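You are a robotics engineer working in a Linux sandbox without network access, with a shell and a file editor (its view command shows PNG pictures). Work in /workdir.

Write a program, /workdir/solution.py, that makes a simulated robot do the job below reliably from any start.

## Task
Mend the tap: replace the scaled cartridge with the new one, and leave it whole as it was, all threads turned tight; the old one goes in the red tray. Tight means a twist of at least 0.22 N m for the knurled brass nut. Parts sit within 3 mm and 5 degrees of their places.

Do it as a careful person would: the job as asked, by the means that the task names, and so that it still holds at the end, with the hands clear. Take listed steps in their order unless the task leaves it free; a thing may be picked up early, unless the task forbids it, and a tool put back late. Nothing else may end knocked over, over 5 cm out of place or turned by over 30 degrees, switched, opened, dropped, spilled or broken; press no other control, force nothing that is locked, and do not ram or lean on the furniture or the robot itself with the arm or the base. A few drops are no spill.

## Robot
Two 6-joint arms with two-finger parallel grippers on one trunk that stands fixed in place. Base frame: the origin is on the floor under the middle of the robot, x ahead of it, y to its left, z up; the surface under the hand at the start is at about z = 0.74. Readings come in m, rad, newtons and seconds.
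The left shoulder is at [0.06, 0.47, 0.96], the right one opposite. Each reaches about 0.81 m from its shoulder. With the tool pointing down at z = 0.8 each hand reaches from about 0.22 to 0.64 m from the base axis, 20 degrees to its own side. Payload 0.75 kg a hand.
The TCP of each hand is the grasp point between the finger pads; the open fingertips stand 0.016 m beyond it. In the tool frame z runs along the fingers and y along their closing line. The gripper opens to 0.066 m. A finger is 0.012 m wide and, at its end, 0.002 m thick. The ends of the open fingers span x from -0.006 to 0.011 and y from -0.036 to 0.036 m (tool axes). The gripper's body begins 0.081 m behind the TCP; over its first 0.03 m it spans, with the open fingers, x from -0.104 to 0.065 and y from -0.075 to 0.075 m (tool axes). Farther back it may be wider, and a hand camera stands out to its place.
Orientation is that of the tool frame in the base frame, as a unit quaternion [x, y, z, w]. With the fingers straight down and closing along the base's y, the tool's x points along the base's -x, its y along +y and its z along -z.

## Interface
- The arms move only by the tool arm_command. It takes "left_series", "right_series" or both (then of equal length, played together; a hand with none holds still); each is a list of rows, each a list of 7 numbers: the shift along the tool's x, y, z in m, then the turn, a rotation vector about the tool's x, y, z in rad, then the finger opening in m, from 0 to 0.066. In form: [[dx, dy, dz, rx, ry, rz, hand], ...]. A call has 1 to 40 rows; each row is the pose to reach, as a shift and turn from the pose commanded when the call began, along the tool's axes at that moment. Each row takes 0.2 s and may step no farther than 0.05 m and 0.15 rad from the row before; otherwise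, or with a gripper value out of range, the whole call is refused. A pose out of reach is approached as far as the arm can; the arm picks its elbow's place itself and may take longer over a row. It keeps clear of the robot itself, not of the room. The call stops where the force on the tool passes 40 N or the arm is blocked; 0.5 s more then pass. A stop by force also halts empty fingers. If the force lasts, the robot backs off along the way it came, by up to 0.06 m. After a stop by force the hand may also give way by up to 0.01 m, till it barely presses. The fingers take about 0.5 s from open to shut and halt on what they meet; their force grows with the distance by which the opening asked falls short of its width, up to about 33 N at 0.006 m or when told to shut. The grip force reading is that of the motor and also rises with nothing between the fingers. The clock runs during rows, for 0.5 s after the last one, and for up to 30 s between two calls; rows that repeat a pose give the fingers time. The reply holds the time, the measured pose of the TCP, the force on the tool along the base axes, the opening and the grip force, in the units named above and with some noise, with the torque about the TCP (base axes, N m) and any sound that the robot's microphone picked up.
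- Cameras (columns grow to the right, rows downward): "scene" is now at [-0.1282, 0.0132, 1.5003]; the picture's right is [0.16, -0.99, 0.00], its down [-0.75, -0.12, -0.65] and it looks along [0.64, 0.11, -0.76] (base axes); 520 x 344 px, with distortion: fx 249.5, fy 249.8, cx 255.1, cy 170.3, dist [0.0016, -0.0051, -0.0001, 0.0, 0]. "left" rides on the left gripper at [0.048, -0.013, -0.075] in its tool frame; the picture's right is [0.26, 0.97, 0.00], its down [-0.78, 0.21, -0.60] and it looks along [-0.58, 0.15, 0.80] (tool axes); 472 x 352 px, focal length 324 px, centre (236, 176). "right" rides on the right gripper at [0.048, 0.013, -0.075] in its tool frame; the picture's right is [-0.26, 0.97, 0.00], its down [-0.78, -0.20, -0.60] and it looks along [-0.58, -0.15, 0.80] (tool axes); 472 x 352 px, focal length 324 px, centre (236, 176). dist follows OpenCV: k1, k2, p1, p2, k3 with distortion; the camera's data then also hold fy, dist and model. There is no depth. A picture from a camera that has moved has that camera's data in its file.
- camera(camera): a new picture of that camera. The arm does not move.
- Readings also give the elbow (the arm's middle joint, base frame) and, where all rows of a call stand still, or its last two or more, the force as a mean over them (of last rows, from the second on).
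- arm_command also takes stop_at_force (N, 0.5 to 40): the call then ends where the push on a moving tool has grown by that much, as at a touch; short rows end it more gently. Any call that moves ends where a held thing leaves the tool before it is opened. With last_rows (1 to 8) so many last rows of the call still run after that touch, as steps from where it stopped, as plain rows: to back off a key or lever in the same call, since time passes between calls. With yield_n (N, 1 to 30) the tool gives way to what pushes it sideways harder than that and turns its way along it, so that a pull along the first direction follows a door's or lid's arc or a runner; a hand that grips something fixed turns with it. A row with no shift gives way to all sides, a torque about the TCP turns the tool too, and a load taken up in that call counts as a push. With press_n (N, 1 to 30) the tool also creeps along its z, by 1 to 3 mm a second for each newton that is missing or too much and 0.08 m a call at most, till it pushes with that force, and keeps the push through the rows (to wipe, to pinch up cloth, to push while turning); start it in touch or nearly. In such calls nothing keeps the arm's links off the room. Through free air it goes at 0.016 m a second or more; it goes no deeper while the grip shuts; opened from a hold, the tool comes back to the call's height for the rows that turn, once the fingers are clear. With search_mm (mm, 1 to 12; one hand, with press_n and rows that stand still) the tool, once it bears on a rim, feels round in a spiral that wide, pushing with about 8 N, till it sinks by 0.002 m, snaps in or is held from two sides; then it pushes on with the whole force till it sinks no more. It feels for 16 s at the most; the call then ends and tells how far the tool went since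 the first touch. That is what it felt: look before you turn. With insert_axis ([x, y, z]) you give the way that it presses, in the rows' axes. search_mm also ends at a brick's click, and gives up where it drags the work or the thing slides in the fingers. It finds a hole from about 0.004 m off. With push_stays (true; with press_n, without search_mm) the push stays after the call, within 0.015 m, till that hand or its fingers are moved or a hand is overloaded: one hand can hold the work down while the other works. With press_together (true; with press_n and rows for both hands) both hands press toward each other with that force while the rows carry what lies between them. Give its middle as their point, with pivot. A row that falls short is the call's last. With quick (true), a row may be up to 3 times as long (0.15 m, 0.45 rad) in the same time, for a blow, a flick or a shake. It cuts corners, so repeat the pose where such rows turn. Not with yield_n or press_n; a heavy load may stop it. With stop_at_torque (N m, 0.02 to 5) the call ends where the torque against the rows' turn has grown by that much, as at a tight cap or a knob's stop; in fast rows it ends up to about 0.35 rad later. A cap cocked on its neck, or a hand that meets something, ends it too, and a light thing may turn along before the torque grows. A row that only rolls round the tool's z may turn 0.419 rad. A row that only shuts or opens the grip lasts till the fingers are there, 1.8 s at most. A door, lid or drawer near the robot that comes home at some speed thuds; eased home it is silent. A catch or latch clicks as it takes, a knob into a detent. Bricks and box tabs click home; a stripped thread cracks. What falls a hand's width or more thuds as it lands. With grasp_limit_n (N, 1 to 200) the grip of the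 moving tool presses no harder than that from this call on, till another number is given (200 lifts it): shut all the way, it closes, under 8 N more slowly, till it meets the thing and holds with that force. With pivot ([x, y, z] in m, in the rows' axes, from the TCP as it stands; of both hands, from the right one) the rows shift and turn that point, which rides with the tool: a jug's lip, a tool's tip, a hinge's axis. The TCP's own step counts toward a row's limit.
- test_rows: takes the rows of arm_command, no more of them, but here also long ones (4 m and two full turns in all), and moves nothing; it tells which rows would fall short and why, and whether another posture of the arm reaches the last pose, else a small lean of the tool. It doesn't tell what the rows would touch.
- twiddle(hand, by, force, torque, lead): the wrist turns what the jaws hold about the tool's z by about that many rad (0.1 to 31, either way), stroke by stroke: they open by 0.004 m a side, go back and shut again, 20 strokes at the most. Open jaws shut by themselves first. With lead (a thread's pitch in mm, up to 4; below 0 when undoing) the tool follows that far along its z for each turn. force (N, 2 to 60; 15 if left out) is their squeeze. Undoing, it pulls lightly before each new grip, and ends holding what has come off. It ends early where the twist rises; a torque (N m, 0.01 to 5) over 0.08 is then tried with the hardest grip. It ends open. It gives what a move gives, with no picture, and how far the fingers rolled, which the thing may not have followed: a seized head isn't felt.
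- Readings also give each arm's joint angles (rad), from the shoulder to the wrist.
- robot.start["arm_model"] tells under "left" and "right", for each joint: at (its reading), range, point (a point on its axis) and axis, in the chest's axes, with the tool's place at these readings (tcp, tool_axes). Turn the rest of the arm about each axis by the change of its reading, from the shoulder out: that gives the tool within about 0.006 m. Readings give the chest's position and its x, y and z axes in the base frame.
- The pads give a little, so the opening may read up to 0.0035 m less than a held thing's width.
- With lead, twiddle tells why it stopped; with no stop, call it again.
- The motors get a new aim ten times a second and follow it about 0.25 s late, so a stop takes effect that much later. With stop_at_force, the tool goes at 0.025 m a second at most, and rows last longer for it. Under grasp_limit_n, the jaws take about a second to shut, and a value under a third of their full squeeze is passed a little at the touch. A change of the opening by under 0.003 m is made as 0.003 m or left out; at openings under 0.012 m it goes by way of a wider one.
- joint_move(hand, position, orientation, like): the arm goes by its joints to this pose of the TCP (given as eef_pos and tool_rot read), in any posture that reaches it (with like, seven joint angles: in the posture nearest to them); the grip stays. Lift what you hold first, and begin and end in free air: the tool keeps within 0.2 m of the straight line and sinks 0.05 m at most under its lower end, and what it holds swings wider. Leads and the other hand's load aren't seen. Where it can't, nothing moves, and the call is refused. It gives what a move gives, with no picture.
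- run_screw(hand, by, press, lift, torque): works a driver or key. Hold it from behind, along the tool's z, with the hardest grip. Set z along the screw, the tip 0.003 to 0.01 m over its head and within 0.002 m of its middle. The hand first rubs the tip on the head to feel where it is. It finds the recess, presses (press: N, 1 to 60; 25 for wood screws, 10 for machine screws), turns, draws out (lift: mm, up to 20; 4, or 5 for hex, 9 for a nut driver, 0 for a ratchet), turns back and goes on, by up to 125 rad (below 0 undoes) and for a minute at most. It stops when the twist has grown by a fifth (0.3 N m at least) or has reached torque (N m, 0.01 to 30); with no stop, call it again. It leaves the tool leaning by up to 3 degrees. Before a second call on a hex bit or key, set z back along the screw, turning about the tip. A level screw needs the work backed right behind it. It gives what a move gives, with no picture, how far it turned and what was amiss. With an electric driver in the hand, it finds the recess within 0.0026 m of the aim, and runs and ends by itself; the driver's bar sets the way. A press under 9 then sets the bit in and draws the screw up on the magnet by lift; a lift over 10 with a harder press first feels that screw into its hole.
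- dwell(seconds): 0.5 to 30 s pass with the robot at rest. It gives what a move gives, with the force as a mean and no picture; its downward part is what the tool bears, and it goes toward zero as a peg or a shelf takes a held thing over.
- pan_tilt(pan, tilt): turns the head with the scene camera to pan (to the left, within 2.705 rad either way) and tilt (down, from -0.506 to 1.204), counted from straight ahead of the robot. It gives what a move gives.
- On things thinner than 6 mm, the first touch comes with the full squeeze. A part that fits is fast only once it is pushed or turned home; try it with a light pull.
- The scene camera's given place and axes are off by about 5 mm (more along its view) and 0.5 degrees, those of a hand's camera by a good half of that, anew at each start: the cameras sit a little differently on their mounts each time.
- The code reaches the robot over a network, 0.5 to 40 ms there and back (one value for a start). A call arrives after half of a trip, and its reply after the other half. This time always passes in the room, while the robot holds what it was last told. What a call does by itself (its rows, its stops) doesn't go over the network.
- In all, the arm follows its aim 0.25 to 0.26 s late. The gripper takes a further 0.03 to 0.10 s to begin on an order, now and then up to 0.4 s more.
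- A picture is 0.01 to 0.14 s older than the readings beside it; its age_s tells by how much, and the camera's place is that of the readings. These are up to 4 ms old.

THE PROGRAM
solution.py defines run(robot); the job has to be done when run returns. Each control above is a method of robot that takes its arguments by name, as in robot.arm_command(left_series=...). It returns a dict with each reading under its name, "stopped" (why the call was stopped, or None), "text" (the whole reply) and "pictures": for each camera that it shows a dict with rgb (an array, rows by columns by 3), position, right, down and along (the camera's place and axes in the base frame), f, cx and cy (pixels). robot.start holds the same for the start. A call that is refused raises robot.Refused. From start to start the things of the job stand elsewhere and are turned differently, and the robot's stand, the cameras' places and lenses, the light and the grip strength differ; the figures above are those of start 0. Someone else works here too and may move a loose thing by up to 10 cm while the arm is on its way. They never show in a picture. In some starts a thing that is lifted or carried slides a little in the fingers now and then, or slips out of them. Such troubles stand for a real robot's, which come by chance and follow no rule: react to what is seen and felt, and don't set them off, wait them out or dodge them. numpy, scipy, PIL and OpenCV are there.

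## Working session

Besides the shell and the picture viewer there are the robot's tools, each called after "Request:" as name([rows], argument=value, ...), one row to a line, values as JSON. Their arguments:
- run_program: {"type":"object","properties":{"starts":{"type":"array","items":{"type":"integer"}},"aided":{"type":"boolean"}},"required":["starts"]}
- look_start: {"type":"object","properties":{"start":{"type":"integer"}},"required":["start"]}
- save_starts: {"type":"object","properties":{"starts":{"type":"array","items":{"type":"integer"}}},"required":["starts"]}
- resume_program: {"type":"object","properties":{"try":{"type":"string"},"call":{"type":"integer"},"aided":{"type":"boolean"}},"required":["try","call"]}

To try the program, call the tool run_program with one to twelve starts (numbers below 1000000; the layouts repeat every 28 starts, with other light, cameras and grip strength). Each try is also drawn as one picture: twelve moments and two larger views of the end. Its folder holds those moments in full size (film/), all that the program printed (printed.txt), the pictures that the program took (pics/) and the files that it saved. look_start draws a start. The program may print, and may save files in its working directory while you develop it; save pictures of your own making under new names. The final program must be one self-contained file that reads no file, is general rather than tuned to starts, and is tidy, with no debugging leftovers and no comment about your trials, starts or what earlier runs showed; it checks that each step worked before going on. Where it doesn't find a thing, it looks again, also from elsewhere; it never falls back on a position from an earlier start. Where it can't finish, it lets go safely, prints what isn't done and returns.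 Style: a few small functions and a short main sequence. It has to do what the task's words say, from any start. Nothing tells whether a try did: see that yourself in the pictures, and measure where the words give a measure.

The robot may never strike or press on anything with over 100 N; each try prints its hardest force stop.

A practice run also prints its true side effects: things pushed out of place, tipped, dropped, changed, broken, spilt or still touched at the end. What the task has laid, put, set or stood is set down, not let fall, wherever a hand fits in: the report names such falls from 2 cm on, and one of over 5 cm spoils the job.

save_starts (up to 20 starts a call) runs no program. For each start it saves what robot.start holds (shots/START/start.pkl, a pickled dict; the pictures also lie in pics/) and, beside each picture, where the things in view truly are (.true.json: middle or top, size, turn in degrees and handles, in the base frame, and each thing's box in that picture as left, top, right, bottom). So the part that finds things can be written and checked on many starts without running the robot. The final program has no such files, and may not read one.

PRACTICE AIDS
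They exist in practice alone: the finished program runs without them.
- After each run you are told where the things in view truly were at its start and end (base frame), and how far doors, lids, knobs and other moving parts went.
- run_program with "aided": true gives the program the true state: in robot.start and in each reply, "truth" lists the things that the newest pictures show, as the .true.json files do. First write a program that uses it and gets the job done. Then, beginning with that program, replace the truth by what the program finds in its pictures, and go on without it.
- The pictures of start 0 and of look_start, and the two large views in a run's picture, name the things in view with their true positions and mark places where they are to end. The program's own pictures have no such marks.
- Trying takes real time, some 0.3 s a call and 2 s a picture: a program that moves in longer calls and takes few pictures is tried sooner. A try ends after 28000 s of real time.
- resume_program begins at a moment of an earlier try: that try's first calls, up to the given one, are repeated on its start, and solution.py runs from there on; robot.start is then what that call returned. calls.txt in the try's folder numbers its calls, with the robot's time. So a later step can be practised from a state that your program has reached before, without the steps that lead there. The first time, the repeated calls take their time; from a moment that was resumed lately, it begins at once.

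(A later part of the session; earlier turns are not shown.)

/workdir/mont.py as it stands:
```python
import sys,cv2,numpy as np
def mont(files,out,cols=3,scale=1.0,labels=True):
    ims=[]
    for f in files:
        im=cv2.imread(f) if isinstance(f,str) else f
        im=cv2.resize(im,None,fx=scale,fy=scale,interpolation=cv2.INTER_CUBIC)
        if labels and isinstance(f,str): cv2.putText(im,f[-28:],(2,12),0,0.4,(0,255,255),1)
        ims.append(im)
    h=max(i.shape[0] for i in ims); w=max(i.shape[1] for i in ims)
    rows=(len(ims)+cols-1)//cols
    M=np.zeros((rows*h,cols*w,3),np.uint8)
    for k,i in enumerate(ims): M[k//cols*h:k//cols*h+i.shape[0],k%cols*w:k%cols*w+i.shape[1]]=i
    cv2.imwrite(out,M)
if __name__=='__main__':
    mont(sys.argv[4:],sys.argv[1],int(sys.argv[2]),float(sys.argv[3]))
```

```bash
cd /workdir && cat src/g_skills.py; cat exp3.py mk.py devlog.py ed.py
```

```text
# ---------------------------------------------------------------- finding, taking and placing a part

STAND_OFF = 0.045                                          # the hand looks at a part from this far back
CLEAR = 0.48                                               # score of a part that is clearly seen
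TRIM = np.repeat([0.012, 0.06], 3)


def see(arm, part):
    """Correct the pose of a standing part by a picture from where the hand is. False if it is not there."""
    view = arm.look()
    fits = [fit_part(view, part, part.pose, spread) for spread in (STANDING, TILTED)]
    T, score = fits[int(fits[1][1] > fits[0][1] + 0.04)]
    arm.robot.seen('see', arm, part, view, part.pose, T, score)  # DEV
    if score > CLEAR:
        part.pose = T
    return score > CLEAR


def see_in_hand(arm):
    """Correct the pose of the part in the fingers by a picture."""
    view, hand, part = arm.look(), arm.pose, arm.part
    frame = pose(hand[:3, 3], hand_rot(hand_yaw(hand)))
    fits = [fit_part(view, part, hand @ arm.hold, IN_HAND * share, frame) for share in (0.15, 1, 2.5)]
    T, score = fits[np.argmax([score - 0.05 * k for k, (_, score) in enumerate(fits)])]
    arm.robot.seen(f'hand {[round(float(f[1]), 2) for f in fits]}', arm, part, view, hand @ arm.hold, T, score)  # DEV
    if score > 0.8 * CLEAR:
        arm.hold = inv(hand) @ T


def search(bench, part, target):
    """Look for a part near a place and on the tap, from several sides."""
    arm, posts = bench.take_arm(bench.arm_for(target)), bench.posts(part)
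    places = GRID[bench.table & (norm(GRID[..., :2] - target[:2]) < 0.16)]
    places = places[(norm(places[:, None, :2] - posts[:, :2]) - posts[:, 2]).min(1) > 0.01]
    places = np.r_[places, part.seat[:3, 3] + np.outer(np.arange(0, 0.03, 0.003), UP)]
    arm.set_grip(OPEN)
    for side in (0, 2.0, -2.0, 1.0, -1.0):
        T = view_pose(arm, target + 0.02 * UP, bearing(target - arm.shoulder) + side, 0.28)
        if arm.reaches(T) and clearance(apply(T, hand_points(OPEN)), posts) > 0.015:
            arm.travel(T)
            view = arm.look()
            T, score, sure = scan(view, part, places)
            arm.robot.seen(f'scan {sure}', arm, part, view, part.pose, T, score)  # DEV
            if score > CLEAR and sure:
                part.pose, part.known = upright(T), True
                return


def find(bench, part):
    """Make sure that the part's pose is known, and return the arm to take it with."""
    if not part.known:
        bench.survey()
        search(bench, part, part.pose[:3, 3] * [1, 1, 0])
    if not part.known:
        raise Lost
    return bench.take_arm(bench.arm_for(part.pose[:3, 3]))


def slide(arm, T, heights):
    """Step the hand through heights above pose T, trimming the aim so that no load pushes it off that line.

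    After each step it yields the height asked for and the height reached.
    """
    trim = np.zeros(6)
    for height in heights:
        arm.follow([pose(T[:3, 3] + height * UP + trim[:3], rot(trim[3:]) @ T[:3, :3])])
        error = gap(arm.pose, T)
        trim = np.clip(trim + 0.5 * error * [1, 1, 0, 1, 1, 1], -TRIM, TRIM)
        st(arm, f'  slide {height * 1000:.0f} trim{(trim[:2] * 1000).round(1)}', T)  # DEV
        yield height, -error[2]


def settle(arm, T):
    for _ in slide(arm, T, [0] * 4):
        if norm(gap(arm.pose, T)[:2]) < 0.0008:
            break


def shut_on(arm, part):
    arm.set_grip(0)
    st(arm, 'shut')  # DEV
    if abs(arm.width - part.width) > 0.003:
        raise Lost
    arm.part, arm.hold = part, inv(arm.pose) @ part.pose
    arm.hold[1, 3] = 0


def take(arm, part, grasp):
    """Go down on the part, looking on the way, and shut the fingers on it."""
    def target():
        if not see(arm, part):
            raise Lost
        return part.gripped() @ grasp

    arm.set_grip(part.opening)
    arm.travel(arm.leant(backed(part.gripped() @ grasp, STAND_OFF)))
    T = target()
    arm.go(arm.leant(shifted(T, 0.022 * UP)), step=0.008)
    if any(reached > asked + 0.009 for asked, reached in slide(arm, T, (0.014, 0.006, 0))):
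        raise Lost
    T = target()
    if norm(gap(arm.pose, T)[:3] * [1, 1, 0.4]) > 0.0012:
        settle(arm, T)
    shut_on(arm, part)
    return T


def lift(arm):
    """Draw the part straight up, in small steps till it is free."""
    start = arm.pose
    for asked, reached in slide(arm, start, np.arange(0.004, 0.08, 0.004)):
        if reached > 0.026 or (asked > 0.012 and reached > asked - 0.004 and start[2, 3] < 0.08):
            break
    arm.go(raised(start, SAFE), step=0.008)


def lower(arm, goal, force):
    """Lower the held part onto a pose till it snaps in or bears with this force; how far above it it stays."""
    T = goal @ inv(arm.hold)
    before = arm.pose[2, 3] - T[2, 3]
    heights = np.r_[np.arange(before - 0.008, 0.016, -0.008), np.arange(min(before - 0.003, 0.013), -0.035, -0.003)]
    for _, reached in slide(arm, T, heights):
        if arm.heard('snap') or arm.force[2] > force + 6 * (before - reached > 0.001):
            break
        before = reached
    return reached


def wiggle(arm, goal, radius):
    """Circle the hand with a light push, so that a part that is caught on a rim drops in."""
    T = goal @ inv(arm.hold)
    middle = shifted(T, (arm.pose[2, 3] - T[2, 3] - 0.004) * UP)
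    arm.follow([shifted(middle, turn(k * np.pi / 6) @ [radius, 0, 0]) for k in range(14)] + [middle])
    st(arm, 'wiggle', T)  # DEV


def leave(arm, part):
    """Open the fingers, draw back and look. False if the part is not standing where it was let go."""
    arm.let_go(part.opening)
    arm.go(arm.leant(backed(arm.pose, STAND_OFF)), step=0.012)
    part.known = see(arm, part)
    arm.travel(arm.leant(raised(arm.pose, SAFE)))
    return part.known


def set_down(arm, goal):
    """Stand the held part on the table or in the tray. False if it is still held."""
    part = arm.part
    arm.travel(raised(goal @ inv(arm.hold), SAFE))
    see_in_hand(arm)
    if not arm.reaches(goal @ inv(arm.hold)):
        return False
    arm.go(shifted(goal @ inv(arm.hold), 0.022 * UP), step=0.015)
    if lower(arm, goal, 8) > 0.009:
        lift(arm)
        return False
    part.pose = upright(arm.pose @ arm.hold)
    leave(arm, part)
    return True


def put_aside(bench, arm, suits=lambda spot: True):
    for _ in range(3):
        bench.survey()
        if set_down(arm, plan_spot(bench, arm, suits)):
            return
    raise Failed(f'the {arm.part.name} cannot be set down')


def pick_up(bench, arm, part, goal=None, keyed=True):
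    """Lift the part with a grasp that also serves at the goal if there is one; returns the pose to put it in."""
    plan = plan_grasp(bench, arm, part, part.gripped(), goal, keyed) or plan_grasp(bench, arm, part, part.gripped())
    if plan is None:
        raise Failed(f'the {part.name} is out of reach')
    take(arm, part, plan[0])
    lift(arm)
    return plan[1]


# ---------------------------------------------------------------- the steps of the job

def take_off(bench, part):
    """Lift a part off the tap and stand it on the mat."""
    arm = find(bench, part)
    if part.on_tap:
        pick_up(bench, arm, part)
        put_aside(bench, arm, lambda spot: plan_grasp(bench, arm, part, spot, part.seat, part.keyed))
    return part.known and not part.on_tap


def in_tray(bench, part):
    bench.find_tray()
    return part.known and norm(part.pose[:2, 3] - bench.tray[:2]) < 0.03


def discard(bench, part):
    """Stand the old cartridge in the red tray."""
    def target():
        inward = (arm.shoulder - bench.tray)[:2]
        return bench.tray + np.r_[inward / norm(inward) * np.clip(norm(inward) - 0.68, 0, 0.012), 0]

    arm = find(bench, part)
    if in_tray(bench, part):
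        return True
    pick_up(bench, arm, part, pose(target()), False)
    for _ in range(3):
        goal = facing(arm, target(), inv(arm.hold))
        if effort(arm, goal @ inv(arm.hold)) < np.inf:
            arm.travel(raised(goal @ inv(arm.hold), SAFE))
            bench.find_tray()
            if norm(target() - goal[:3, 3]) < 0.012 and set_down(arm, goal):
                return in_tray(bench, part)
    goal = pose(target())
    put_aside(bench, arm, lambda spot: plan_grasp(bench, bench.arm_for(spot[:3, 3]), part, spot, goal, False))
    return False


def put_on(bench, part):
    """Put a part in its place on the tap."""
    arm = find(bench, part)
    end = pick_up(bench, arm, part, shifted(part.seat, part.travel * UP) if arm is bench.main else None, part.keyed)
    if end is None:
        put_aside(bench, arm, lambda spot: norm((spot[:3, 3] - bench.main.shoulder)[:2]) < 0.55
                  and plan_grasp(bench, bench.main, part, spot, part.seat, part.keyed))
        return False
    arm.travel(raised(end @ inv(arm.hold), SAFE))
    see_in_hand(arm)
    if effort(arm, end @ inv(arm.hold)) == np.inf:
        put_aside(bench, arm)
        return False
    arm.go(raised(end @ inv(arm.hold), SAFE - 0.012), step=0.006)
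    for radius in (0.003, 0.005):
        if lower(arm, end, 10) < 0.0025:
            break
        wiggle(arm, end, radius)
    above = 0 if arm.heard('snap') else lower(arm, end, part.push)
    if above > 0.005:
        lift(arm)
        put_aside(bench, arm)
        return False
    part.pose = end
    return leave(arm, part) and seated(part, part.travel)


def seated(part, height=0.0):
    return part.pose[2, 2] > np.cos(0.06) and norm(part.pose[:3, 3] - part.seat[:3, 3] - height * UP) < 0.003


STROKE = 2.6                                               # the wrist rolls this far to either side


def grip_nut(arm, nut, side):
    """Take the nut with the hand upright and the wrist at one end of its stroke."""
    nut.pose = pose(nut.pose[2, 3] * UP)
    return take(arm, nut, pose((nut.grip + 0.006) * UP, hand_rot(bearing(-arm.shoulder) + side * STROKE)))


def grip_again(arm, nut, T):
    arm.part = None
    arm.set_grip(nut.opening)
    arm.roll(arm.joints_for(T)[5] - arm.aim[5], 0.3)
    settle(arm, T)
    shut_on(arm, nut)


def unscrew(bench, nut):
    """Turn the nut until a light pull lifts it."""
    arm = find(bench, nut)
    T = grip_nut(arm, nut, -1)
    for stroke in range(8):
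        arm.roll(-0.3, 0.05)
        st(arm, 'break')  # DEV
        arm.roll(0.3 - 2 * STROKE, 0.2)
        st(arm, 'stroke')  # DEV
        if stroke >= 3:
            held = arm.pose
            arm.go(shifted(held, 0.012 * UP), step=0.004)
            st(arm, 'pull', held)  # DEV
            free = arm.pose[2, 3] - held[2, 3] > 0.006
            arm.go(shifted(held, -0.002 * UP), step=0.004)
            st(arm, 'back', held)  # DEV
            if free:
                nut.pose = shifted(nut.seat, nut.travel * UP)
                return leave(arm, nut)
        grip_again(arm, nut, T)
    raise Failed('the nut does not come off')


def tighten(bench, nut):
    """Screw the nut down, pressing lightly, and tighten it in small steps."""
    arm = find(bench, nut)
    T = grip_nut(arm, nut, 1)
    for stroke in range(8):
        arm.follow([shifted(T, -0.005 * UP)])
        st(arm, 'press', T)  # DEV
        free = arm.roll(2 * STROKE, 0.1 if stroke < 2 else 0.06, stop_at_torque=0.22)
        st(arm, 'stroke', T)  # DEV
        if not free:
            break
        grip_again(arm, nut, shifted(T, -0.001 * min(stroke + 1, 4) * UP))
    for _ in range(20):
        arm.roll(0.012, 0.1)
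        st(arm, 'tight', T)  # DEV
        if arm.torque[2] > 0.42:
            break
    twist = arm.torque[2]
    arm.part = None
    arm.set_grip(nut.opening)
    nut.pose = nut.seat
    return leave(arm, nut) and seated(nut) and twist > 0.3


def persist(bench, step, part):
    """Do a step until it has checked out, looking for the part anew whenever it is lost."""
    for _ in range(5):
        print('STEP', step.__name__, part.name)  # DEV
        try:
            if step(bench, part):
                return
        except Lost:
            arm = bench.arm
            st(arm, 'LOST')  # DEV
            bench.robot.cp(f'lost{bench.robot.n}', bench)  # DEV
            if arm.part:
                part.pose = upright(arm.pose @ arm.hold)
            part.known = False
            arm.let_go(part.opening)
            arm.travel(arm.leant(raised(arm.pose, SAFE)))
    raise Failed('it went wrong each time')


def steps_of(bench):
    lever, shroud, nut, old, new = bench.parts
    return [(take_off, lever), (take_off, shroud), (unscrew, nut), (take_off, nut), (discard, old),
            (put_on, new), (put_on, nut), (tighten, nut), (put_on, shroud), (put_on, lever)]
def main(robot):
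    if RESUME[0]:
        bench=robot.resume(); TAP[0]=bench.TAP
    else:
        bench=Bench(robot); bench.set_up(); bench.k=0
        true_part(robot,bench.parts[0]); bench.TAP=TAP[0]
    try:
        for k,(step,part) in enumerate(steps_of(bench)):
            if k<bench.k: continue
            bench.k=k; robot.cp(f's{k}',bench)
            persist(bench,step,part)
        print('ALL DONE')
    except Failed as e:
        print('FAILED',e)
    bench.arm.travel(bench.arm.rest)
    bench.picture()
    print('SUM',[l.split(None,1)[1].strip() for l in open('log.txt') if l.startswith('STEP')].__len__(),'steps',sum('wiggle' in l for l in open('log.txt')),'wiggles')
import sys,glob,pickle,base64
exp=sys.argv[1]
src=''.join(open(f).read() for f in sorted(glob.glob('/workdir/src/*.py')))
res=(0,'')
if len(sys.argv)>2:
    n,b=pickle.load(open(f'/workdir/runs/{sys.argv[2]}/cps.pkl','rb'))[sys.argv[3]]
    res=(n,base64.b64encode(b).decode()); print('resume',sys.argv[2],'call',n,len(b))
out=src+f'\nRESUME={res!r}\n'+open('/workdir/devlog.py').read()+open(exp).read()
compile(out,'solution.py','exec')
open('/workdir/solution.py','w').write(out)

import pickle as _pk, base64 as _b64, io as _io
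np.set_printoptions(precision=4,suppress=True,linewidth=220)
_out=open('log.txt','w'); _print=print
def print(*a):
    _print(*a,file=_out,flush=True)
    if str(a[0]).startswith(('FAILED','ALL','Not','LOST','SUM')): _print(' '.join(map(str,a))[:150])
class Logged:
    """dev only: records every call and reply"""
    def __init__(s, robot):
        s._r = robot; s.start = robot.start; s.Refused = robot.Refused
        s.log = [('start', {}, robot.start)]; s.cps = {}; s.n = RESUME[0]
    def __getattr__(s, name):
        f = getattr(s._r, name)
        def call(**kw):
            r = f(**kw); s.log.append((name, kw, r)); s.n += 1; return r
        return call
    def note(s, *a): s.log.append(('note', {}, s.dumps(a)))
    def seen(s, tag, arm, part, view, guess, T, score):
        tru = true_part(s, part)
        v = copy.copy(view); v.rgb = v.rgb.astype(np.uint8)
        s.note('seen', tag, arm.side, part.name, v, arm.pose, arm.width, guess, T, score, tru)
        if T is None: print('   SEEN', tag, part.name, 'nothing', s.n); return
        o = f'   SEEN {tag} {part.name} {score:.2f} p{(T[:3,3]*1000).round(1)} yaw{np.degrees(bearing(T[:3,0])):.1f} tilt{np.degrees(T[:2,2]).round(1)} moved{((T-guess)[:3,3]*1000).round(1)}'
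        if tru is not None: o += f' TRUTHERR{((T[:3,3]-tru[0][:3,3])*1000).round(1)} {np.degrees(wrap(bearing(T[:3,0])-bearing(tru[0][:3,0]))):.0f} truetilt {tru[1]}'
        print(o, 'call', s.n)
    def dumps(s, state):
        f = _io.BytesIO(); p = _pk.Pickler(f)
        def pid(o):
            if o is s: return 'robot'
            if isinstance(o, (type, type(st))) and o.__name__ in globals() and globals()[o.__name__] is o and o.__module__ == Logged.__module__: return o.__name__
        p.persistent_id = pid; p.dump(state); return f.getvalue()
    def cp(s, name, state):
        s.cps[name] = (s.n, s.dumps(state)); print('CP', name, s.n)
    def resume(s):
        u = _pk.Unpickler(_io.BytesIO(_b64.b64decode(RESUME[1])))
        u.persistent_load = lambda k: s if k == 'robot' else globals()[k]
        return u.load()
    def save(s): _pk.dump(s.log, open('log.pkl', 'wb')); _pk.dump(s.cps, open('cps.pkl', 'wb'))
def st(a,tag='',goal=None):
    T=a.pose
    o=f"{tag} t{a.reply['t']} p{(T[:3,3]*1000).round(1)} tilt{np.degrees(T[:2,2]).round(1)} yaw{np.degrees(wrap(hand_yaw(T))):.1f} F{a.force.round(1)} M{a.torque.round(2)} w{a.width*1000:.1f} ff{a.reply[a.side+'_finger_force']}"
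    if goal is not None: o+=f" err{((T[:3,3]-goal[:3,3])*1000).round(1)} {np.degrees(rotvec(T[:3,:3]@goal[:3,:3].T)).round(1)}"
    extra=[l for l in a.reply['text'].split('\n') if not l.startswith(('t:','left_','right_','chest','head pan','left joints','right joints','stops so far'))]
    print(o,*extra)
def run(robot):
    robot = Logged(robot)
    try: main(robot)
    finally: robot.save()
TAP=[None]
NAMES={'lever':('tap lever',(-0.034,0,0.0125)),'shroud':('chrome shroud',(0,0,0.0205)),'nut':('knurled brass nut',(0,0,0.0155)),'old cartridge':('scaled cartridge',(-0.0015,0,0.034)),'new cartridge':('new cartridge',(-0.0015,0,0.034))}
def true_part(robot,part):
    th=[r['truth'] for n,kw,r in robot.log if n!='note' and 'truth' in r]
    if not th: return None
    if TAP[0] is None:
        for T in th:
            d={t['name']:t for t in T if 'centre' in t}
            if 'chrome shroud' in d and 'tap lever' in d:
                TAP[0]=pose([*d['chrome shroud']['centre'][:2],0.74],turn(np.radians(d['tap lever']['yaw']+90))); break
    name,off=NAMES[part.name]
    t=[t for t in th[-1] if t['name']==name and 'centre' in t]
    if not t or TAP[0] is None: return None
    return inv(TAP[0])@pose(t[0]['centre'],turn(np.radians(t[0]['yaw']+90)))@pose(-np.array(off)),t[0]['tilt']
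import os; os.chdir('/workdir')
def sub(f,a,b,n=1):
    f=f if os.path.exists(f) else 'src/'+[g for g in os.listdir('src') if g.startswith(f)][0]
    s=open(f).read(); assert a in s,(f,a); open(f,'w').write(s.replace(a,b) if n==0 else s.replace(a,b,n))
```

View /workdir/runs/025_start8/film.png

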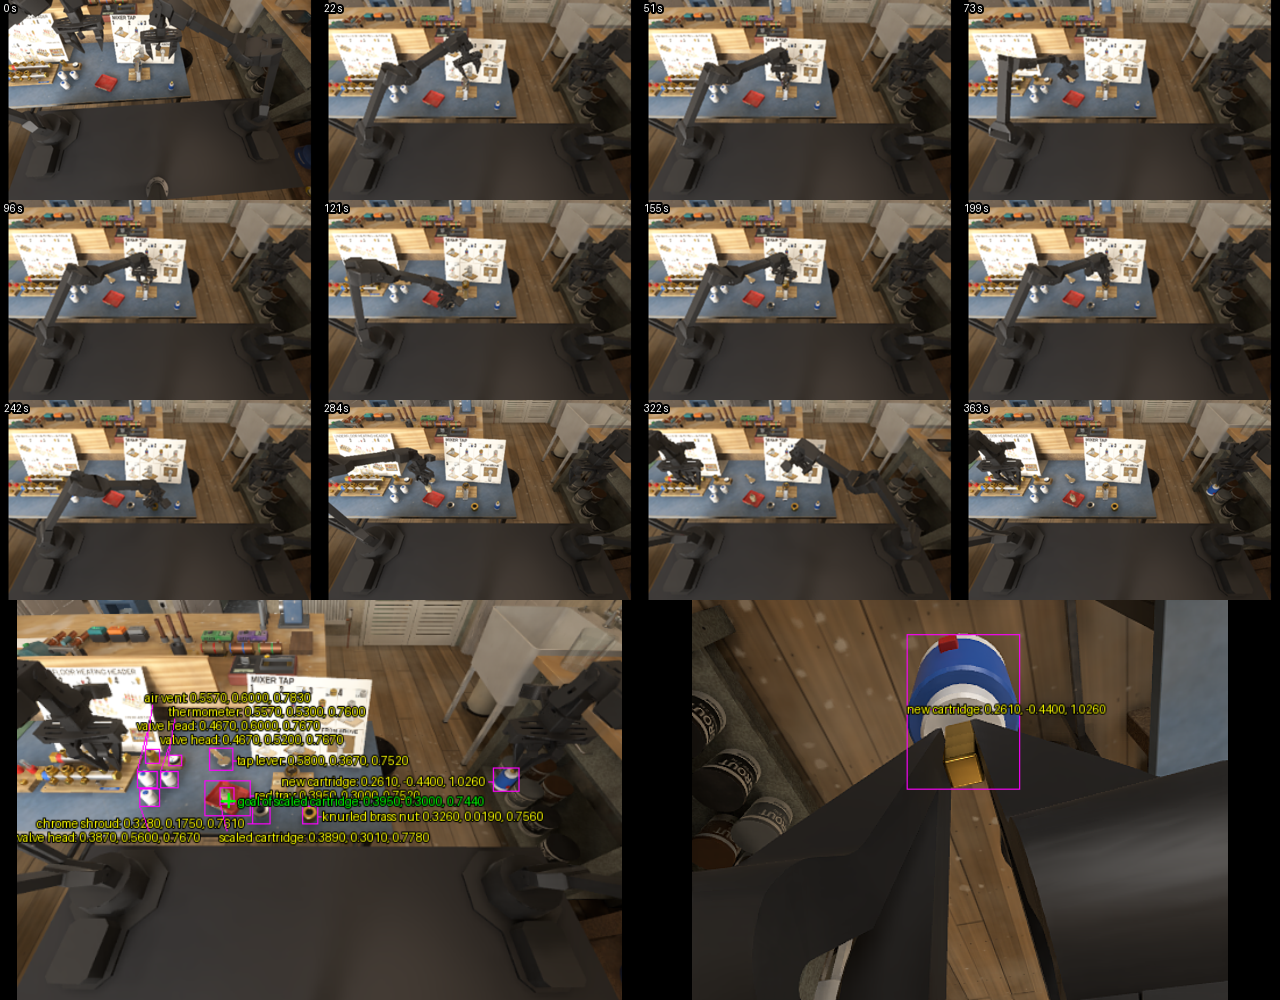

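```bash
cd /workdir && cat devlib.py; cat t20.py; cat tab2.py; ls runs | tail -30; ls runs/025_start8; grep -v slide runs/025_start8/log.txt | cut -c1-220 | tail -40
```

```text
import glob,pickle,sys,io
for f in sorted(glob.glob('/workdir/src/*.py')): exec(compile(open(f).read(),f,'exec'))
from mont import mont
np.set_printoptions(precision=4,suppress=True,linewidth=220)
class Fake:
    def __init__(s,start): s.start=start
def load(run): return pickle.load(open(f'/workdir/runs/{run}/log.pkl','rb'))
def loads(b):
    u=pickle.Unpickler(io.BytesIO(b)); u.persistent_load=lambda k: None if k=='robot' else globals()[k]; return u.load()
def notes(run): return [loads(r) for n,kw,r in load(run) if n=='note']
def cps(run): return {k:(n,loads(b)) for k,(n,b) in pickle.load(open(f'/workdir/runs/{run}/cps.pkl','rb')).items()}
def views(run,arms=None):
    """every hand picture of a run, with true pose, tool pose, width and the next truth"""
    L=[l for l in load(run) if l[0]!='note']
    if arms is None:
        arms=list(cps(run).values())[-1][1]
        if not isinstance(arms,list): arms=arms.arms
    out=[]
    for k,(n,kw,r) in enumerate(L):
        if 'left_eef_pos' in r:
            for a in arms: a.read(r)
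        if n=='camera' and kw['camera']!='scene':
            a=[a for a in arms if a.side==kw['camera']][0]
            class R: camera=lambda s,camera:r
            a.robot=R(); v=a.look(); v.tool=a.true_pose(v.q); v.width=a.width; v.side=a.side; v.k=k
            v.truth={t['name']:t for t in r.get('truth',[]) if 'centre' in t}; out.append(v)
    return out
def circle(r,z,n=72,c=(0,0)):
    t=np.linspace(0,2*np.pi,n); return np.c_[c[0]+r*np.cos(t),c[1]+r*np.sin(t),np.full(n,z)]
def crop(v,centre,half,scale,lines=(),dots=(),gamma=1.0):
    c=np.round(v.project(np.array(centre,float))).astype(int)
    M=np.array([[scale,0,scale*(half-c[0])],[0,scale,scale*(half-c[1])]],float)
    im=cv2.warpAffine(255*(v.rgb[...,::-1]/255)**gamma,M,(int(2*half*scale),)*2,flags=cv2.INTER_CUBIC).clip(0,255).astype(np.uint8).copy()
    cols=[(0,255,0),(255,0,255),(255,255,0),(0,0,255),(0,255,255),(255,128,0)]
    for i,l in enumerate(lines):
        for p in v.project(np.array(l,float)):
            cv2.circle(im,tuple(np.round((M@np.r_[p,1])*8).astype(int).tolist()),6,cols[i%6],-1,cv2.LINE_AA,3)
    for i,l in enumerate(dots):
        for p in l: cv2.circle(im,tuple(np.round((M@np.r_[p,1])*8).astype(int).tolist()),8,cols[(i+3)%6],-1,cv2.LINE_AA,3)
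    return im
from devlib import *
import time
st=pickle.load(open('shots/0/start.pkl','rb'))
class R(Fake):
    def note(s,*a): pass
b=Bench(R(st))
v=View(st['pictures']['scene']); tap=find_board(v)
for a in b.arms: a.base=inv(tap)
b.arm=b.main=b.arms[0]; b.helper=b.arms[1]
v.pose=inv(tap)@v.pose; b.map_table(v); print(b.tray,b.parts[-1].pose[:3,3])
a=b.arm
for p in b.parts[:4]:
    t=time.time(); g,e=plan_grasp(b,a,p,p.pose); a.part,a.hold=p,inv(g)
    s=plan_spot(b,a,lambda spot: plan_grasp(b,a,p,spot,p.seat,p.keyed)); p.pose=s
    print(p.name,np.degrees(hand_yaw(g)),g[:3,2],s[:3,3],np.degrees(bearing(s[:3,0])),time.time()-t)
import json,glob,pickle,os,numpy as np
from kin import *
def truth(s):
    th={}
    for k in (s,s+28,s+56):
      for f in glob.glob(f'shots/{k}/pics/*.true.json'):
        for t in json.load(open(f))['things']:
            if 'centre' in t: th[t['name']]=t
    return th
if __name__=='__main__':
  for s in range(28):
    th=truth(s); c=lambda n:np.array(th[n]['centre'][:2])
    yaw=np.radians(th['tap lever']['yaw']+90)
    o=f'{s:2d} '
    for n in ('chrome shroud','new cartridge','red tray'):
        o+=f"{n[:6]} L{np.linalg.norm(c(n)-[.06,.47]):.3f} R{np.linalg.norm(c(n)-[.06,-.47]):.3f} | "
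    for n in ('new cartridge','red tray','leaflet'):
        if n in th: o+=f" {n[:5]}{(Rz(-yaw)[:2,:2]@(c(n)-c('chrome shroud'))).round(3)}"
    print(o)
009_start0
009_start9
010_start0
010_start1
010_start9
011_start0
012_start0
013_start0
014_start0
015_start0
016_start0
017_start0
018_start0
019_start0
020_start0
021_start0
022_start0
023_start0
024_start0
024_start1
024_start2
024_start3
024_start4
024_start5
025_start1
025_start2
025_start4
025_start6
025_start7
025_start8
calls.txt
cps.pkl
film
film.png
log.pkl
log.txt
pics
printed.txt
solution.py
   SEEN see nut 0.78 p[ 2.  -0.1 72.8] yaw0.0 tilt[0. 0.] moved[ 0.2  0.2 -1.1] TRUTHERR[ 2.  -0.1  0.3] 0 truetilt 0 call 99
shut t139.0 p[ 2.2 -0.4 98. ] tilt[0.  0.1] yaw166.4 F[-5.9  7.7  7. ] M[-0.2  -0.22 -0.03] w46.2 ff33.1
break t141.0 p[ 2.1 -0.1 98.1] tilt[0.1 0.1] yaw-176.8 F[-10.8  12.1   2. ] M[-0.4  -0.34 -0.09] w46.2 ff33.2
stroke t146.7 p[ 1.2 -1.1 98.5] tilt[-0.  -0.1] yaw103.8 F[10.6 -8.4 13.5] M[ 0.11  0.43 -0.04] w46.2 ff32.8
shut t154.7 p[ 1.8 -0.6 99.5] tilt[ 0.3 -0.1] yaw166.5 F[ 16.1 -16.    0. ] M[0.46 0.21 0.04] w45.8 ff32.7
break t156.7 p[ 1.9 -0.3 99.6] tilt[ 0.3 -0. ] yaw-176.7 F[-7.3  7.5 -2.9] M[-0.3  -0.24 -0.08] w45.8 ff33.0
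stroke t162.4 p[  1.   -1.5 101. ] tilt[ 0.1 -0.3] yaw103.8 F[ 13.9 -15.3  -1. ] M[ 0.11  0.55 -0.03] w45.6 ff32.8
shut t172.8 p[  3.7  -0.7 100.1] tilt[ 0.5 -0.5] yaw166.9 F[ 4.5 -3.8 -0.2] M[ 0.28 -0.25 -0.03] w45.4 ff33.3
break t174.8 p[  3.8  -0.  100.5] tilt[ 0.5 -0.4] yaw-176.6 F[ 2.9 -2.5  0.6] M[-0.17 -0.15 -0.04] w45.4 ff33.7
stroke t180.5 p[  1.5  -2.6 101.1] tilt[ 0.2 -0.7] yaw104.0 F[ 5.5 -7.6  0.5] M[ 0.02  0.15 -0.08] w45.4 ff32.6
shut t191.3 p[-0.   0.1 97.9] tilt[-0.4 -0. ] yaw166.7 F[-1.3  1.4 -0.5] M[-0.29 -0.24  0.  ] w45.6 ff33.1
break t193.3 p[-0.1 -0.2 97.9] tilt[-0.4 -0.1] yaw-176.6 F[ 15.5 -16.1   0.8] M[-0.16  0.25 -0.04] w45.6 ff33.0
stroke t199.1 p[ 1.   1.1 98.9] tilt[-0.2 -0.2] yaw104.2 F[ 13.3 -12.2   0.6] M[ 0.03  0.05 -0.02] w45.6 ff33.0
pull t200.5 p[ -0.3   1.7 107.5] tilt[-0.4  0.1] yaw104.3 F[-0.8  0.4 -7.7] M[-0.19 -0.17  0.  ] w45.6 ff32.4 err[-1.2  0.6  8.6] [0.3 0.2 0.1]
back t201.8 p[  1.9   0.9 102. ] tilt[-0.2 -0.5] yaw104.2 F[-2.8  2.2  8.1] M[ 0.29  0.37 -0.05] w45.6 ff33.0 err[ 0.9 -0.1  3. ] [-0.3  0.   0. ]
   SEEN see nut 0.87 p[ 0.9 -1.4 78.6] yaw-0.0 tilt[-0.1  0. ] moved[ 0.9 -1.4  1.6] TRUTHERR[ 0.9 -1.4  1.1] -106 truetilt 0 call 131
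CP s3 132
STEP take_off nut
   SEEN see nut 0.89 p[-0.9 -0.4 78.9] yaw-0.0 tilt[0.1 0. ] moved[-1.7  1.   0.3] TRUTHERR[-0.9 -0.4  1.4] -106 truetilt 0 call 134
   SEEN see nut 0.86 p[-0.5 -0.1 77.4] yaw0.0 tilt[-0.  0.] moved[ 0.4  0.3 -1.4] TRUTHERR[-0.5 -0.1 -0.1] -106 truetilt 0 call 139
shut t219.2 p[ -0.4  -0.2 102.5] tilt[-0.   0.1] yaw0.0 F[-13.3  14.4   1.3] M[-0.32 -0.32 -0.03] w45.9 ff32.9
   SEEN hand [0.89, 0.89, 0.89] nut 0.89 p[-131.3  -60.6  148. ] yaw-133.5 tilt[0.6 0.6] moved[-0.5  0.  -0.7] TRUTHERR[ 0.7  1.4 -1.5] -106 truetilt 1 call 153
   SEEN see nut 0.93 p[-134.1  -60.4   -0.1] yaw-134.0 tilt[0. 0.] moved[-1.2 -0.8  1.2] TRUTHERR[ 1.9  0.6 -0.6] -109 truetilt 0 call 164
CP s4 165
STEP discard old cartridge
   SEEN see old cartridge 0.68 p[ 1.3  0.5 56.1] yaw2.0 tilt[ 0.1 -0. ] moved[ 1.3  0.5 -3.9] TRUTHERR[ 0.8  0.5 -3.9] 2 truetilt 0 call 170
   SEEN see old cartridge 0.66 p[-0.1 -0.2 58.8] yaw0.7 tilt[0.3 0. ] moved[-1.5 -0.7  2.8] TRUTHERR[-0.6 -0.2 -1.2] 1 truetilt 0 call 175
shut t266.3 p[ -0.3   0.  125.2] tilt[-0.2  0. ] yaw0.7 F[-3.7  3.9 -3.7] M[-0.25 -0.21 -0.06] w7.8 ff32.9
   SEEN hand [0.57, 0.58, 0.57] old cartridge 0.57 p[-71.8 220.5 106.1] yaw-27.6 tilt[-0.1  0.2] moved[-0.5  0.1 -3.1] TRUTHERR[ 0.9  0.2 -0.9] -1 truetilt 0 call 196
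   SEEN see old cartridge 0.74 p[-70.4 220.4   2.1] yaw-25.8 tilt[ 0.3 -0.3] moved[-0.3  0.3 -0.7] TRUTHERR[ 1.3  0.1 -1.9] 2 truetilt 0 call 208
CP s5 211
STEP put_on new cartridge
calib right 4 80.25 0.11822064315634881 [ 0.01  0.05 -0.55  1.42  1.41  0.41] [-0.001  -0.0008  0.0018] [0.4528 0.085  0.7479]
   SEEN scan False new cartridge 0.78 p[-127.1 -206.2   -1.6] yaw137.0 tilt[-0.  -0.2] moved[12.2  2.8 -1.6] TRUTHERR[ 1.2  2.  -1.6] -13 truetilt 0 call 224
   SEEN scan True new cartridge 0.86 p[-125.2 -207.6   -1.4] yaw149.5 tilt[ 0.1 -0.3] moved[14.1  1.5 -1.4] TRUTHERR[ 3.1  0.7 -1.4] -0 truetilt 0 call 226
   SEEN see new cartridge 0.85 p[-125.1 -206.4   -1. ] yaw149.5 tilt[ 0.2 -0.5] moved[0.2 1.2 0.4] TRUTHERR[ 3.2  1.9 -1. ] -1 truetilt 0 call 229
   SEEN see new cartridge 0.84 p[-125.2 -205.7   -2.4] yaw149.8 tilt[ 0.3 -0.5] moved[-0.2  0.7 -1.4] TRUTHERR[ 3.1  2.6 -2.4] -0 truetilt 0 call 234
shut t345.8 p[-125.4 -205.6   64.2] tilt[-0.1 -0.1] yaw150.1 F[-7.9 -8.9  1.5] M[ 0.18 -0.05 -0.04] w7.8 ff32.8
FAILED there is no room on the table for the new cartridge
SUM 6 steps 0 wiggles
```

```bash
cd /workdir && python3 tab2.py; cat mont.py; ls shots | wc -l
```

```text
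 0 chrome L0.563 R0.611 | new ca L0.527 R0.520 | red tr L0.376 R0.756 |  new c[-0.122 -0.034] red t[-0.063  0.199] leafl[ 0.222 -0.016]
 1 chrome L0.603 R0.571 | new ca L0.645 R0.429 | red tr L0.428 R0.658 |  new c[-0.099 -0.103] red t[-0.088  0.153] leafl[ 0.241 -0.013]
 2 chrome L0.681 R0.470 | new ca L0.776 R0.428 | red tr L0.605 R0.656 |  new c[ 0.085 -0.048] red t[-0.047  0.184] leafl[ 0.237 -0.025]
 3 chrome L0.673 R0.567 | new ca L0.833 R0.512 | red tr L0.468 R0.722 |  new c[ 0.05 -0.16] red t[-0.051  0.231] leafl[ 0.234 -0.039]
 4 chrome L0.597 R0.712 | new ca L0.601 R0.523 | red tr L0.454 R0.835 |  new c[-0.145 -0.127] red t[-0.049  0.181] leafl[0.215 0.114]
 5 chrome L0.489 R0.696 | new ca L0.605 R0.543 | red tr L0.345 R0.775 |  new c[-0.023 -0.168] red t[-0.081  0.126] leafl[0.239 0.085]
 6 chrome L0.576 R0.542 | new ca L0.710 R0.498 | red tr L0.428 R0.697 |  new c[ 0.067 -0.116] red t[-0.006  0.181] leafl[0.23  0.066]
 7 chrome L0.645 R0.533 | new ca L0.610 R0.435 | red tr L0.417 R0.684 |  new c[-0.128 -0.027] red t[-0.077  0.226] leafl[ 0.218 -0.068]
 8 chrome L0.560 R0.681 | new ca L0.659 R0.438 | red tr L0.376 R0.840 |  new c[-0.127 -0.209] red t[-0.067  0.22 ] leafl[ 0.195 -0.053]
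 9 chrome L0.596 R0.642 | new ca L0.709 R0.478 | red tr L0.374 R0.760 |  new c[-0.051 -0.176] red t[-0.113  0.203] leafl[0.219 0.08 ]
10 chrome L0.673 R0.567 | new ca L0.829 R0.349 | red tr L0.467 R0.696 |  new c[-0.097 -0.231] red t[-0.07   0.212] leafl[ 0.204 -0.007]
11 chrome L0.645 R0.533 | new ca L0.675 R0.391 | red tr L0.452 R0.691 |  new c[-0.113 -0.091] red t[-0.038  0.215] leafl[0.211 0.04 ]
12 chrome L0.799 R0.473 | new ca L0.813 R0.550 | red tr L0.571 R0.533 |  new c[0.072 0.029] red t[-0.113  0.198] leafl[ 0.232 -0.05 ]
13 chrome L0.645 R0.533 | new ca L0.722 R0.332 | red tr L0.447 R0.720 |  new c[-0.135 -0.149] red t[-0.021  0.239] leafl[0.2   0.069]
14 chrome L0.673 R0.567 | new ca L0.811 R0.441 | red tr L0.534 R0.719 |  new c[-0.022 -0.177] red t[0.004 0.193] leafl[ 0.202 -0.059]
15 chrome L0.563 R0.611 | new ca L0.662 R0.423 | red tr L0.432 R0.805 |  new c[-0.09  -0.168] red t[0.017 0.215] leafl[ 0.242 -0.058]
16 chrome L0.563 R0.611 | new ca L0.641 R0.431 | red tr L0.401 R0.688 |  new c[-0.101 -0.15 ] red t[-0.09   0.136] leafl[ 0.194 -0.091]
17 chrome L0.603 R0.571 | new ca L0.743 R0.505 | red tr L0.429 R0.656 |  new c[ 0.045 -0.138] red t[-0.089  0.151] leafl[0.242 0.013]
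18 chrome L0.489 R0.696 | new ca L0.444 R0.605 | red tr L0.299 R0.836 |  new c[-0.122 -0.04 ] red t[-0.091  0.194] leafl[0.167 0.013]
19 chrome L0.596 R0.642 | new ca L0.488 R0.640 | red tr L0.451 R0.806 |  new c[-0.095  0.061] red t[-0.016  0.207] leafl[ 0.183 -0.034]
20 chrome L0.597 R0.712 | new ca L0.613 R0.536 | red tr L0.483 R0.842 |  new c[-0.123 -0.127] red t[-0.021  0.173]
21 chrome L0.576 R0.542 | new ca L0.722 R0.438 | red tr L0.385 R0.736 |  new c[ 0.022 -0.155] red t[-0.019  0.229] leafl[0.204 0.116]
22 chrome L0.673 R0.567 | new ca L0.830 R0.517 | red tr L0.485 R0.639 |  new c[ 0.053 -0.154] red t[-0.098  0.162] leafl[ 0.245 -0.066]
23 chrome L0.603 R0.571 | new ca L0.629 R0.458 | red tr L0.418 R0.692 |  new c[-0.084 -0.079] red t[-0.069  0.182] leafl[0.226 0.095]
24 chrome L0.645 R0.533 | new ca L0.647 R0.418 | red tr L0.425 R0.694 |  new c[-0.109 -0.06 ] red t[-0.061  0.23 ] leafl[ 0.211 -0.08 ]
25 chrome L0.525 R0.653 | new ca L0.470 R0.581 | red tr L0.432 R0.865 |  new c[-0.118 -0.018] red t[0.045 0.219] leafl[0.24  0.058]
26 chrome L0.560 R0.681 | new ca L0.561 R0.512 | red tr L0.398 R0.826 |  new c[-0.143 -0.108] red t[-0.053  0.199]
27 chrome L0.645 R0.533 | new ca L0.865 R0.480 | red tr L0.470 R0.650 |  new c[ 0.087 -0.205] red t[-0.053  0.177] leafl[0.237 0.005]
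import sys,cv2,numpy as np
def mont(files,out,cols=3,scale=1.0,labels=True):
    ims=[]
    for f in files:
        im=cv2.imread(f) if isinstance(f,str) else f
        im=cv2.resize(im,None,fx=scale,fy=scale,interpolation=cv2.INTER_CUBIC)
        if labels and isinstance(f,str): cv2.putText(im,f[-28:],(2,12),0,0.4,(0,255,255),1)
        ims.append(im)
    h=max(i.shape[0] for i in ims); w=max(i.shape[1] for i in ims)
    rows=(len(ims)+cols-1)//cols
    M=np.zeros((rows*h,cols*w,3),np.uint8)
    for k,i in enumerate(ims): M[k//cols*h:k//cols*h+i.shape[0],k%cols*w:k%cols*w+i.shape[1]]=i
    cv2.imwrite(out,M)
if __name__=='__main__':
    mont(sys.argv[4:],sys.argv[1],int(sys.argv[2]),float(sys.argv[3]))
34
```

```bash
cd /workdir && grep -n -B8 -A25 LOST runs/025_start2/log.txt | cut -c1-260 | head -90
```

```text
199-  slide 0 trim[ 0.3 -2.2] t430.7 p[ -59.8 -119.2   26.2] tilt[-0.2 -0.1] yaw-137.4 F[-0.7  1.7  3.8] M[-0.21  0.   -0.02] w64.9 ff0.1 err[0.2 0.4 1.3] [-0.1  0.2 -0. ]
200-   SEEN see nut 0.93 p[ -60.6 -119.7   -0. ] yaw-137.4 tilt[0.2 0.1] moved[-0.6 -0.1 -1. ] TRUTHERR[-1.9  1.2 -0.5] -108 truetilt 0 call 304
201-  slide 0 trim[-0.2  0.1] t432.1 p[ -60.2 -119.9   24.3] tilt[ 0.2 -0.2] yaw-137.5 F[ 0.1 -3.   4.2] M[-0.18  0.01 -0.01] w64.9 ff0.1 err[ 0.3 -0.3  0.3] [-0.2 -0.2 -0.1]
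202-shut t433.4 p[ -60.3 -119.5   24.2] tilt[ 0.1 -0.1] yaw-137.5 F[ 0.3 -3.9  8. ] M[-0.06 -0.25  0.02] w45.6 ff33.0
203-  slide 4 trim[-0.2  0.9] t434.3 p[ -59.9 -121.3   26.2] tilt[ 0.4 -0.6] yaw-137.7 F[-0.7  3.7 -9.2] M[ 0.3  -0.    0.04] w45.6 ff32.8 err[ 0.3 -1.9  2. ] [-0.5 -0.2 -0.1]
204-  slide 8 trim[-0.1  0.9] t435.3 p[ -60.5 -119.4   30.7] tilt[-0.1 -0.2] yaw-137.7 F[-0.8 -0.2 -8.8] M[ 0.07 -0.    0.04] w45.6 ff32.5 err[-0.2  0.   6.5] [-0.1  0.2 -0.1]
205-  slide 12 trim[-0.2  0.5] t436.2 p[ -60.1 -118.6   35.2] tilt[0.4 0.1] yaw-137.2 F[-1.3  8.  -8.4] M[ 0.28  0.07 -0.06] w45.6 ff32.5 err[ 0.2  0.9 11. ] [ 0.2 -0.2  0.3]
206-  slide 16 trim[-0.1 -0. ] t437.1 p[ -60.5 -118.5   39.6] tilt[0.2 0.2] yaw-137.5 F[-2.   8.3 -8.4] M[ 0.3  -0.    0.09] w45.6 ff32.3 err[-0.2  1.  15.4] [ 0.3 -0.   0.1]
207:LOST t439.3 p[ -60.3 -119.1   81.8] tilt[ 0.1 -0.1] yaw-137.5 F[-1.2  3.2  0.4] M[-0.23 -0.13  0.03] w0.0 ff20.5 stopped in row 6 (right hand): the held thing left the tool; the commanded pose is now the measured one
208-CP lost311 311
209-STEP put_on nut
210-   SEEN scan True nut 0.93 p[ -54.8 -120.4    4.5] yaw0.1 tilt[ 0.  -0.1] moved[  5.8  -0.9 -53. ] TRUTHERR[-2.4 -3.   4. ] 25 truetilt 0 call 320
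211-   SEEN see nut 0.94 p[ -55.9 -116.4    1.1] yaw0.1 tilt[0.1 0. ] moved[-1.2  4.  -3.4] TRUTHERR[-3.6  1.   0.6] 25 truetilt 0 call 323
212-  slide 14 trim[ 0.3 -0.5] t463.0 p[ -56.5 -115.3   39.8] tilt[0.  0.2] yaw0.3 F[-0.8 -1.   4.8] M[-0.28 -0.07  0.04] w64.9 ff0.1 err[-0.6  1.1 14.7] [ 0.2 -0.   0.1]
213-  slide 6 trim[ 0.7 -1.6] t463.9 p[ -56.8 -114.3   32.3] tilt[0.  0.3] yaw0.3 F[-0.7  3.   4.4] M[-0.27 -0.08  0.01] w64.9 ff0.1 err[-0.8  2.1  7.2] [ 0.3 -0.   0.2]
214-  slide 0 trim[ 0.9 -1.9] t464.8 p[ -56.3 -115.6   26.2] tilt[-0.   0.4] yaw0.3 F[-1.8  3.   5.1] M[-0.28 -0.08  0.  ] w64.9 ff0.2 err[-0.4  0.7  1.1] [0.4 0.  0.2]
215-   SEEN see nut 0.93 p[ -56.1 -116.1    0.3] yaw0.1 tilt[0.2 0.1] moved[-0.2  0.2 -0.8] TRUTHERR[-3.8  1.3 -0.2] 25 truetilt 0 call 328
216-shut t466.5 p[ -55.9 -115.8   26. ] tilt[-0.3  0.3] yaw0.0 F[-0.7 -2.5  5.9] M[-0.01 -0.05  0.  ] w45.6 ff33.3
217-  slide 4 trim[-0.2  0.9] t467.4 p[ -55.5 -117.5   27.7] tilt[-0.2 -0.2] yaw0.1 F[-1.1  4.2 -8.9] M[ 0.23  0.05 -0.01] w45.6 ff33.0 err[ 0.4 -1.7  1.7] [-0.5 -0.1  0.1]
218-  slide 8 trim[-0.3  0.9] t468.4 p[ -55.8 -115.9   32.3] tilt[-0.2 -0.2] yaw-0.1 F[ 0.5 -1.8 -9. ] M[0.33 0.04 0.05] w45.6 ff33.2 err[ 0.2 -0.1  6.3] [-0.4 -0.1 -0.1]
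219-  slide 12 trim[-0.1 -0.3] t469.3 p[ -56.3 -113.3   36.7] tilt[-0.4  0.9] yaw-0.1 F[-2.  12.2 -7.6] M[-0.29 -0.02  0.03] w45.6 ff32.7 err[-0.4  2.5 10.7] [ 0.7  0.2 -0.1]
220-  slide 16 trim[-0.   0.2] t470.2 p[ -56.2 -116.8   40.2] tilt[-0.   0.1] yaw-0.1 F[-0.8  6.4 -8.8] M[ 0.28  0.11 -0.02] w45.6 ff33.0 err[-0.2 -1.  14.2] [-0.1 -0.3 -0.1]
221-   SEEN hand [0.87, 0.87, 0.86] nut 0.87 p[  0.4  -0.2 148.6] yaw0.2 tilt[0.1 0.3] moved[-0.   0.1 -0.1] TRUTHERR[-1.  -0.2  0.1] 25 truetilt 0 call 336
222-  slide 54 trim[-0.  -0.7] t479.8 p[  0.2   1.2 157.1] tilt[-0.2  0.2] yaw0.1 F[0.1 2.1 3.2] M[-0.31  0.01 -0.01] w45.6 ff33.5 err[ 0.1  1.4 54.2] [-0.1  0.2  0.3]
223-  slide 46 trim[-0.1 -1. ] t480.8 p[  0.1   0.4 148.8] tilt[-0.2  0.5] yaw-0.3 F[0.2 3.2 3.8] M[-0.26  0.04  0.01] w45.6 ff32.9 err[ 0.1  0.6 46. ] [ 0.2  0.1 -0.2]
224-  slide 38 trim[-0.2 -1.2] t481.7 p[  0.4   0.1 140.8] tilt[0.1 0.3] yaw-0.4 F[1.4 2.4 3. ] M[-0.32  0.05  0.  ] w45.6 ff33.1 err[ 0.3  0.3 38. ] [ 0.  -0.2 -0.3]
225-  slide 30 trim[ 0.1 -1. ] t482.6 p[ -0.6  -0.6 132.4] tilt[-0.1  0.2] yaw-0.1 F[0.6 2.9 3.9] M[-0.26 -0.05  0.02] w45.6 ff32.8 err[-0.7 -0.3 29.6] [-0.1  0.   0. ]
226-  slide 22 trim[-0.2 -1.1] t483.6 p[  0.7  -0.  124.3] tilt[-0.1  0.4] yaw0.1 F[-1.2  2.3  3.1] M[-0.28  0.    0.01] w45.6 ff33.2 err[ 0.7  0.2 21.5] [0.1 0.1 0.2]
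227-  slide 13 trim[ 0.1 -1.3] t484.5 p[ -0.4   0.2 116.8] tilt[0.1 0.3] yaw0.1 F[-0.1  3.3  3.1] M[-0.3   0.04  0.  ] w45.6 ff32.8 err[-0.5  0.4 14. ] [ 0.  -0.2  0.2]
228-  slide 10 trim[ 0.3 -1.5] t485.4 p[ -0.4   0.1 113.6] tilt[-0.1  0.3] yaw-0.1 F[0.1 2.3 3.8] M[-0.28 -0.07  0.06] w45.6 ff33.3 err[-0.5  0.3 10.8] [ 0.   0.1 -0. ]
229-  slide 7 trim[-0.2 -1.5] t486.4 p[  1.1  -0.2 110.1] tilt[-0.1  0.2] yaw-0.4 F[-0.1  2.5  4.8] M[-0.28 -0.06 -0.01] w45.6 ff33.0 err[1.1 0.  7.3] [-0.1  0.1 -0.3]
230-  slide 4 trim[-0.7 -1.5] t487.3 p[  1.1  -0.2 107.7] tilt[-0.   0.5] yaw-0.1 F[1.4 5.9 7.9] M[-0.37  0.14  0.  ] w45.6 ff32.9 err[1.  0.  4.9] [ 0.2 -0.  -0. ]
231-  slide 1 trim[-1.3 -1.7] t488.2 p[  1.3   0.1 107.2] tilt[-0.   0.7] yaw-0.0 F[ 2.3 -0.1  7.8] M[-0.08  0.15  0.05] w45.6 ff32.5 err[1.2 0.3 4.4] [ 0.4 -0.   0.1]
232-  slide -2 trim[-1.6 -2.1] t489.2 p[  0.6   0.6 105.9] tilt[0.  0.7] yaw-0.1 F[ 2.4  0.7 10.9] M[-0.37  0.11  0.05] w45.6 ff32.7 err[0.5 0.8 3.1] [ 0.4 -0.1  0. ]
```

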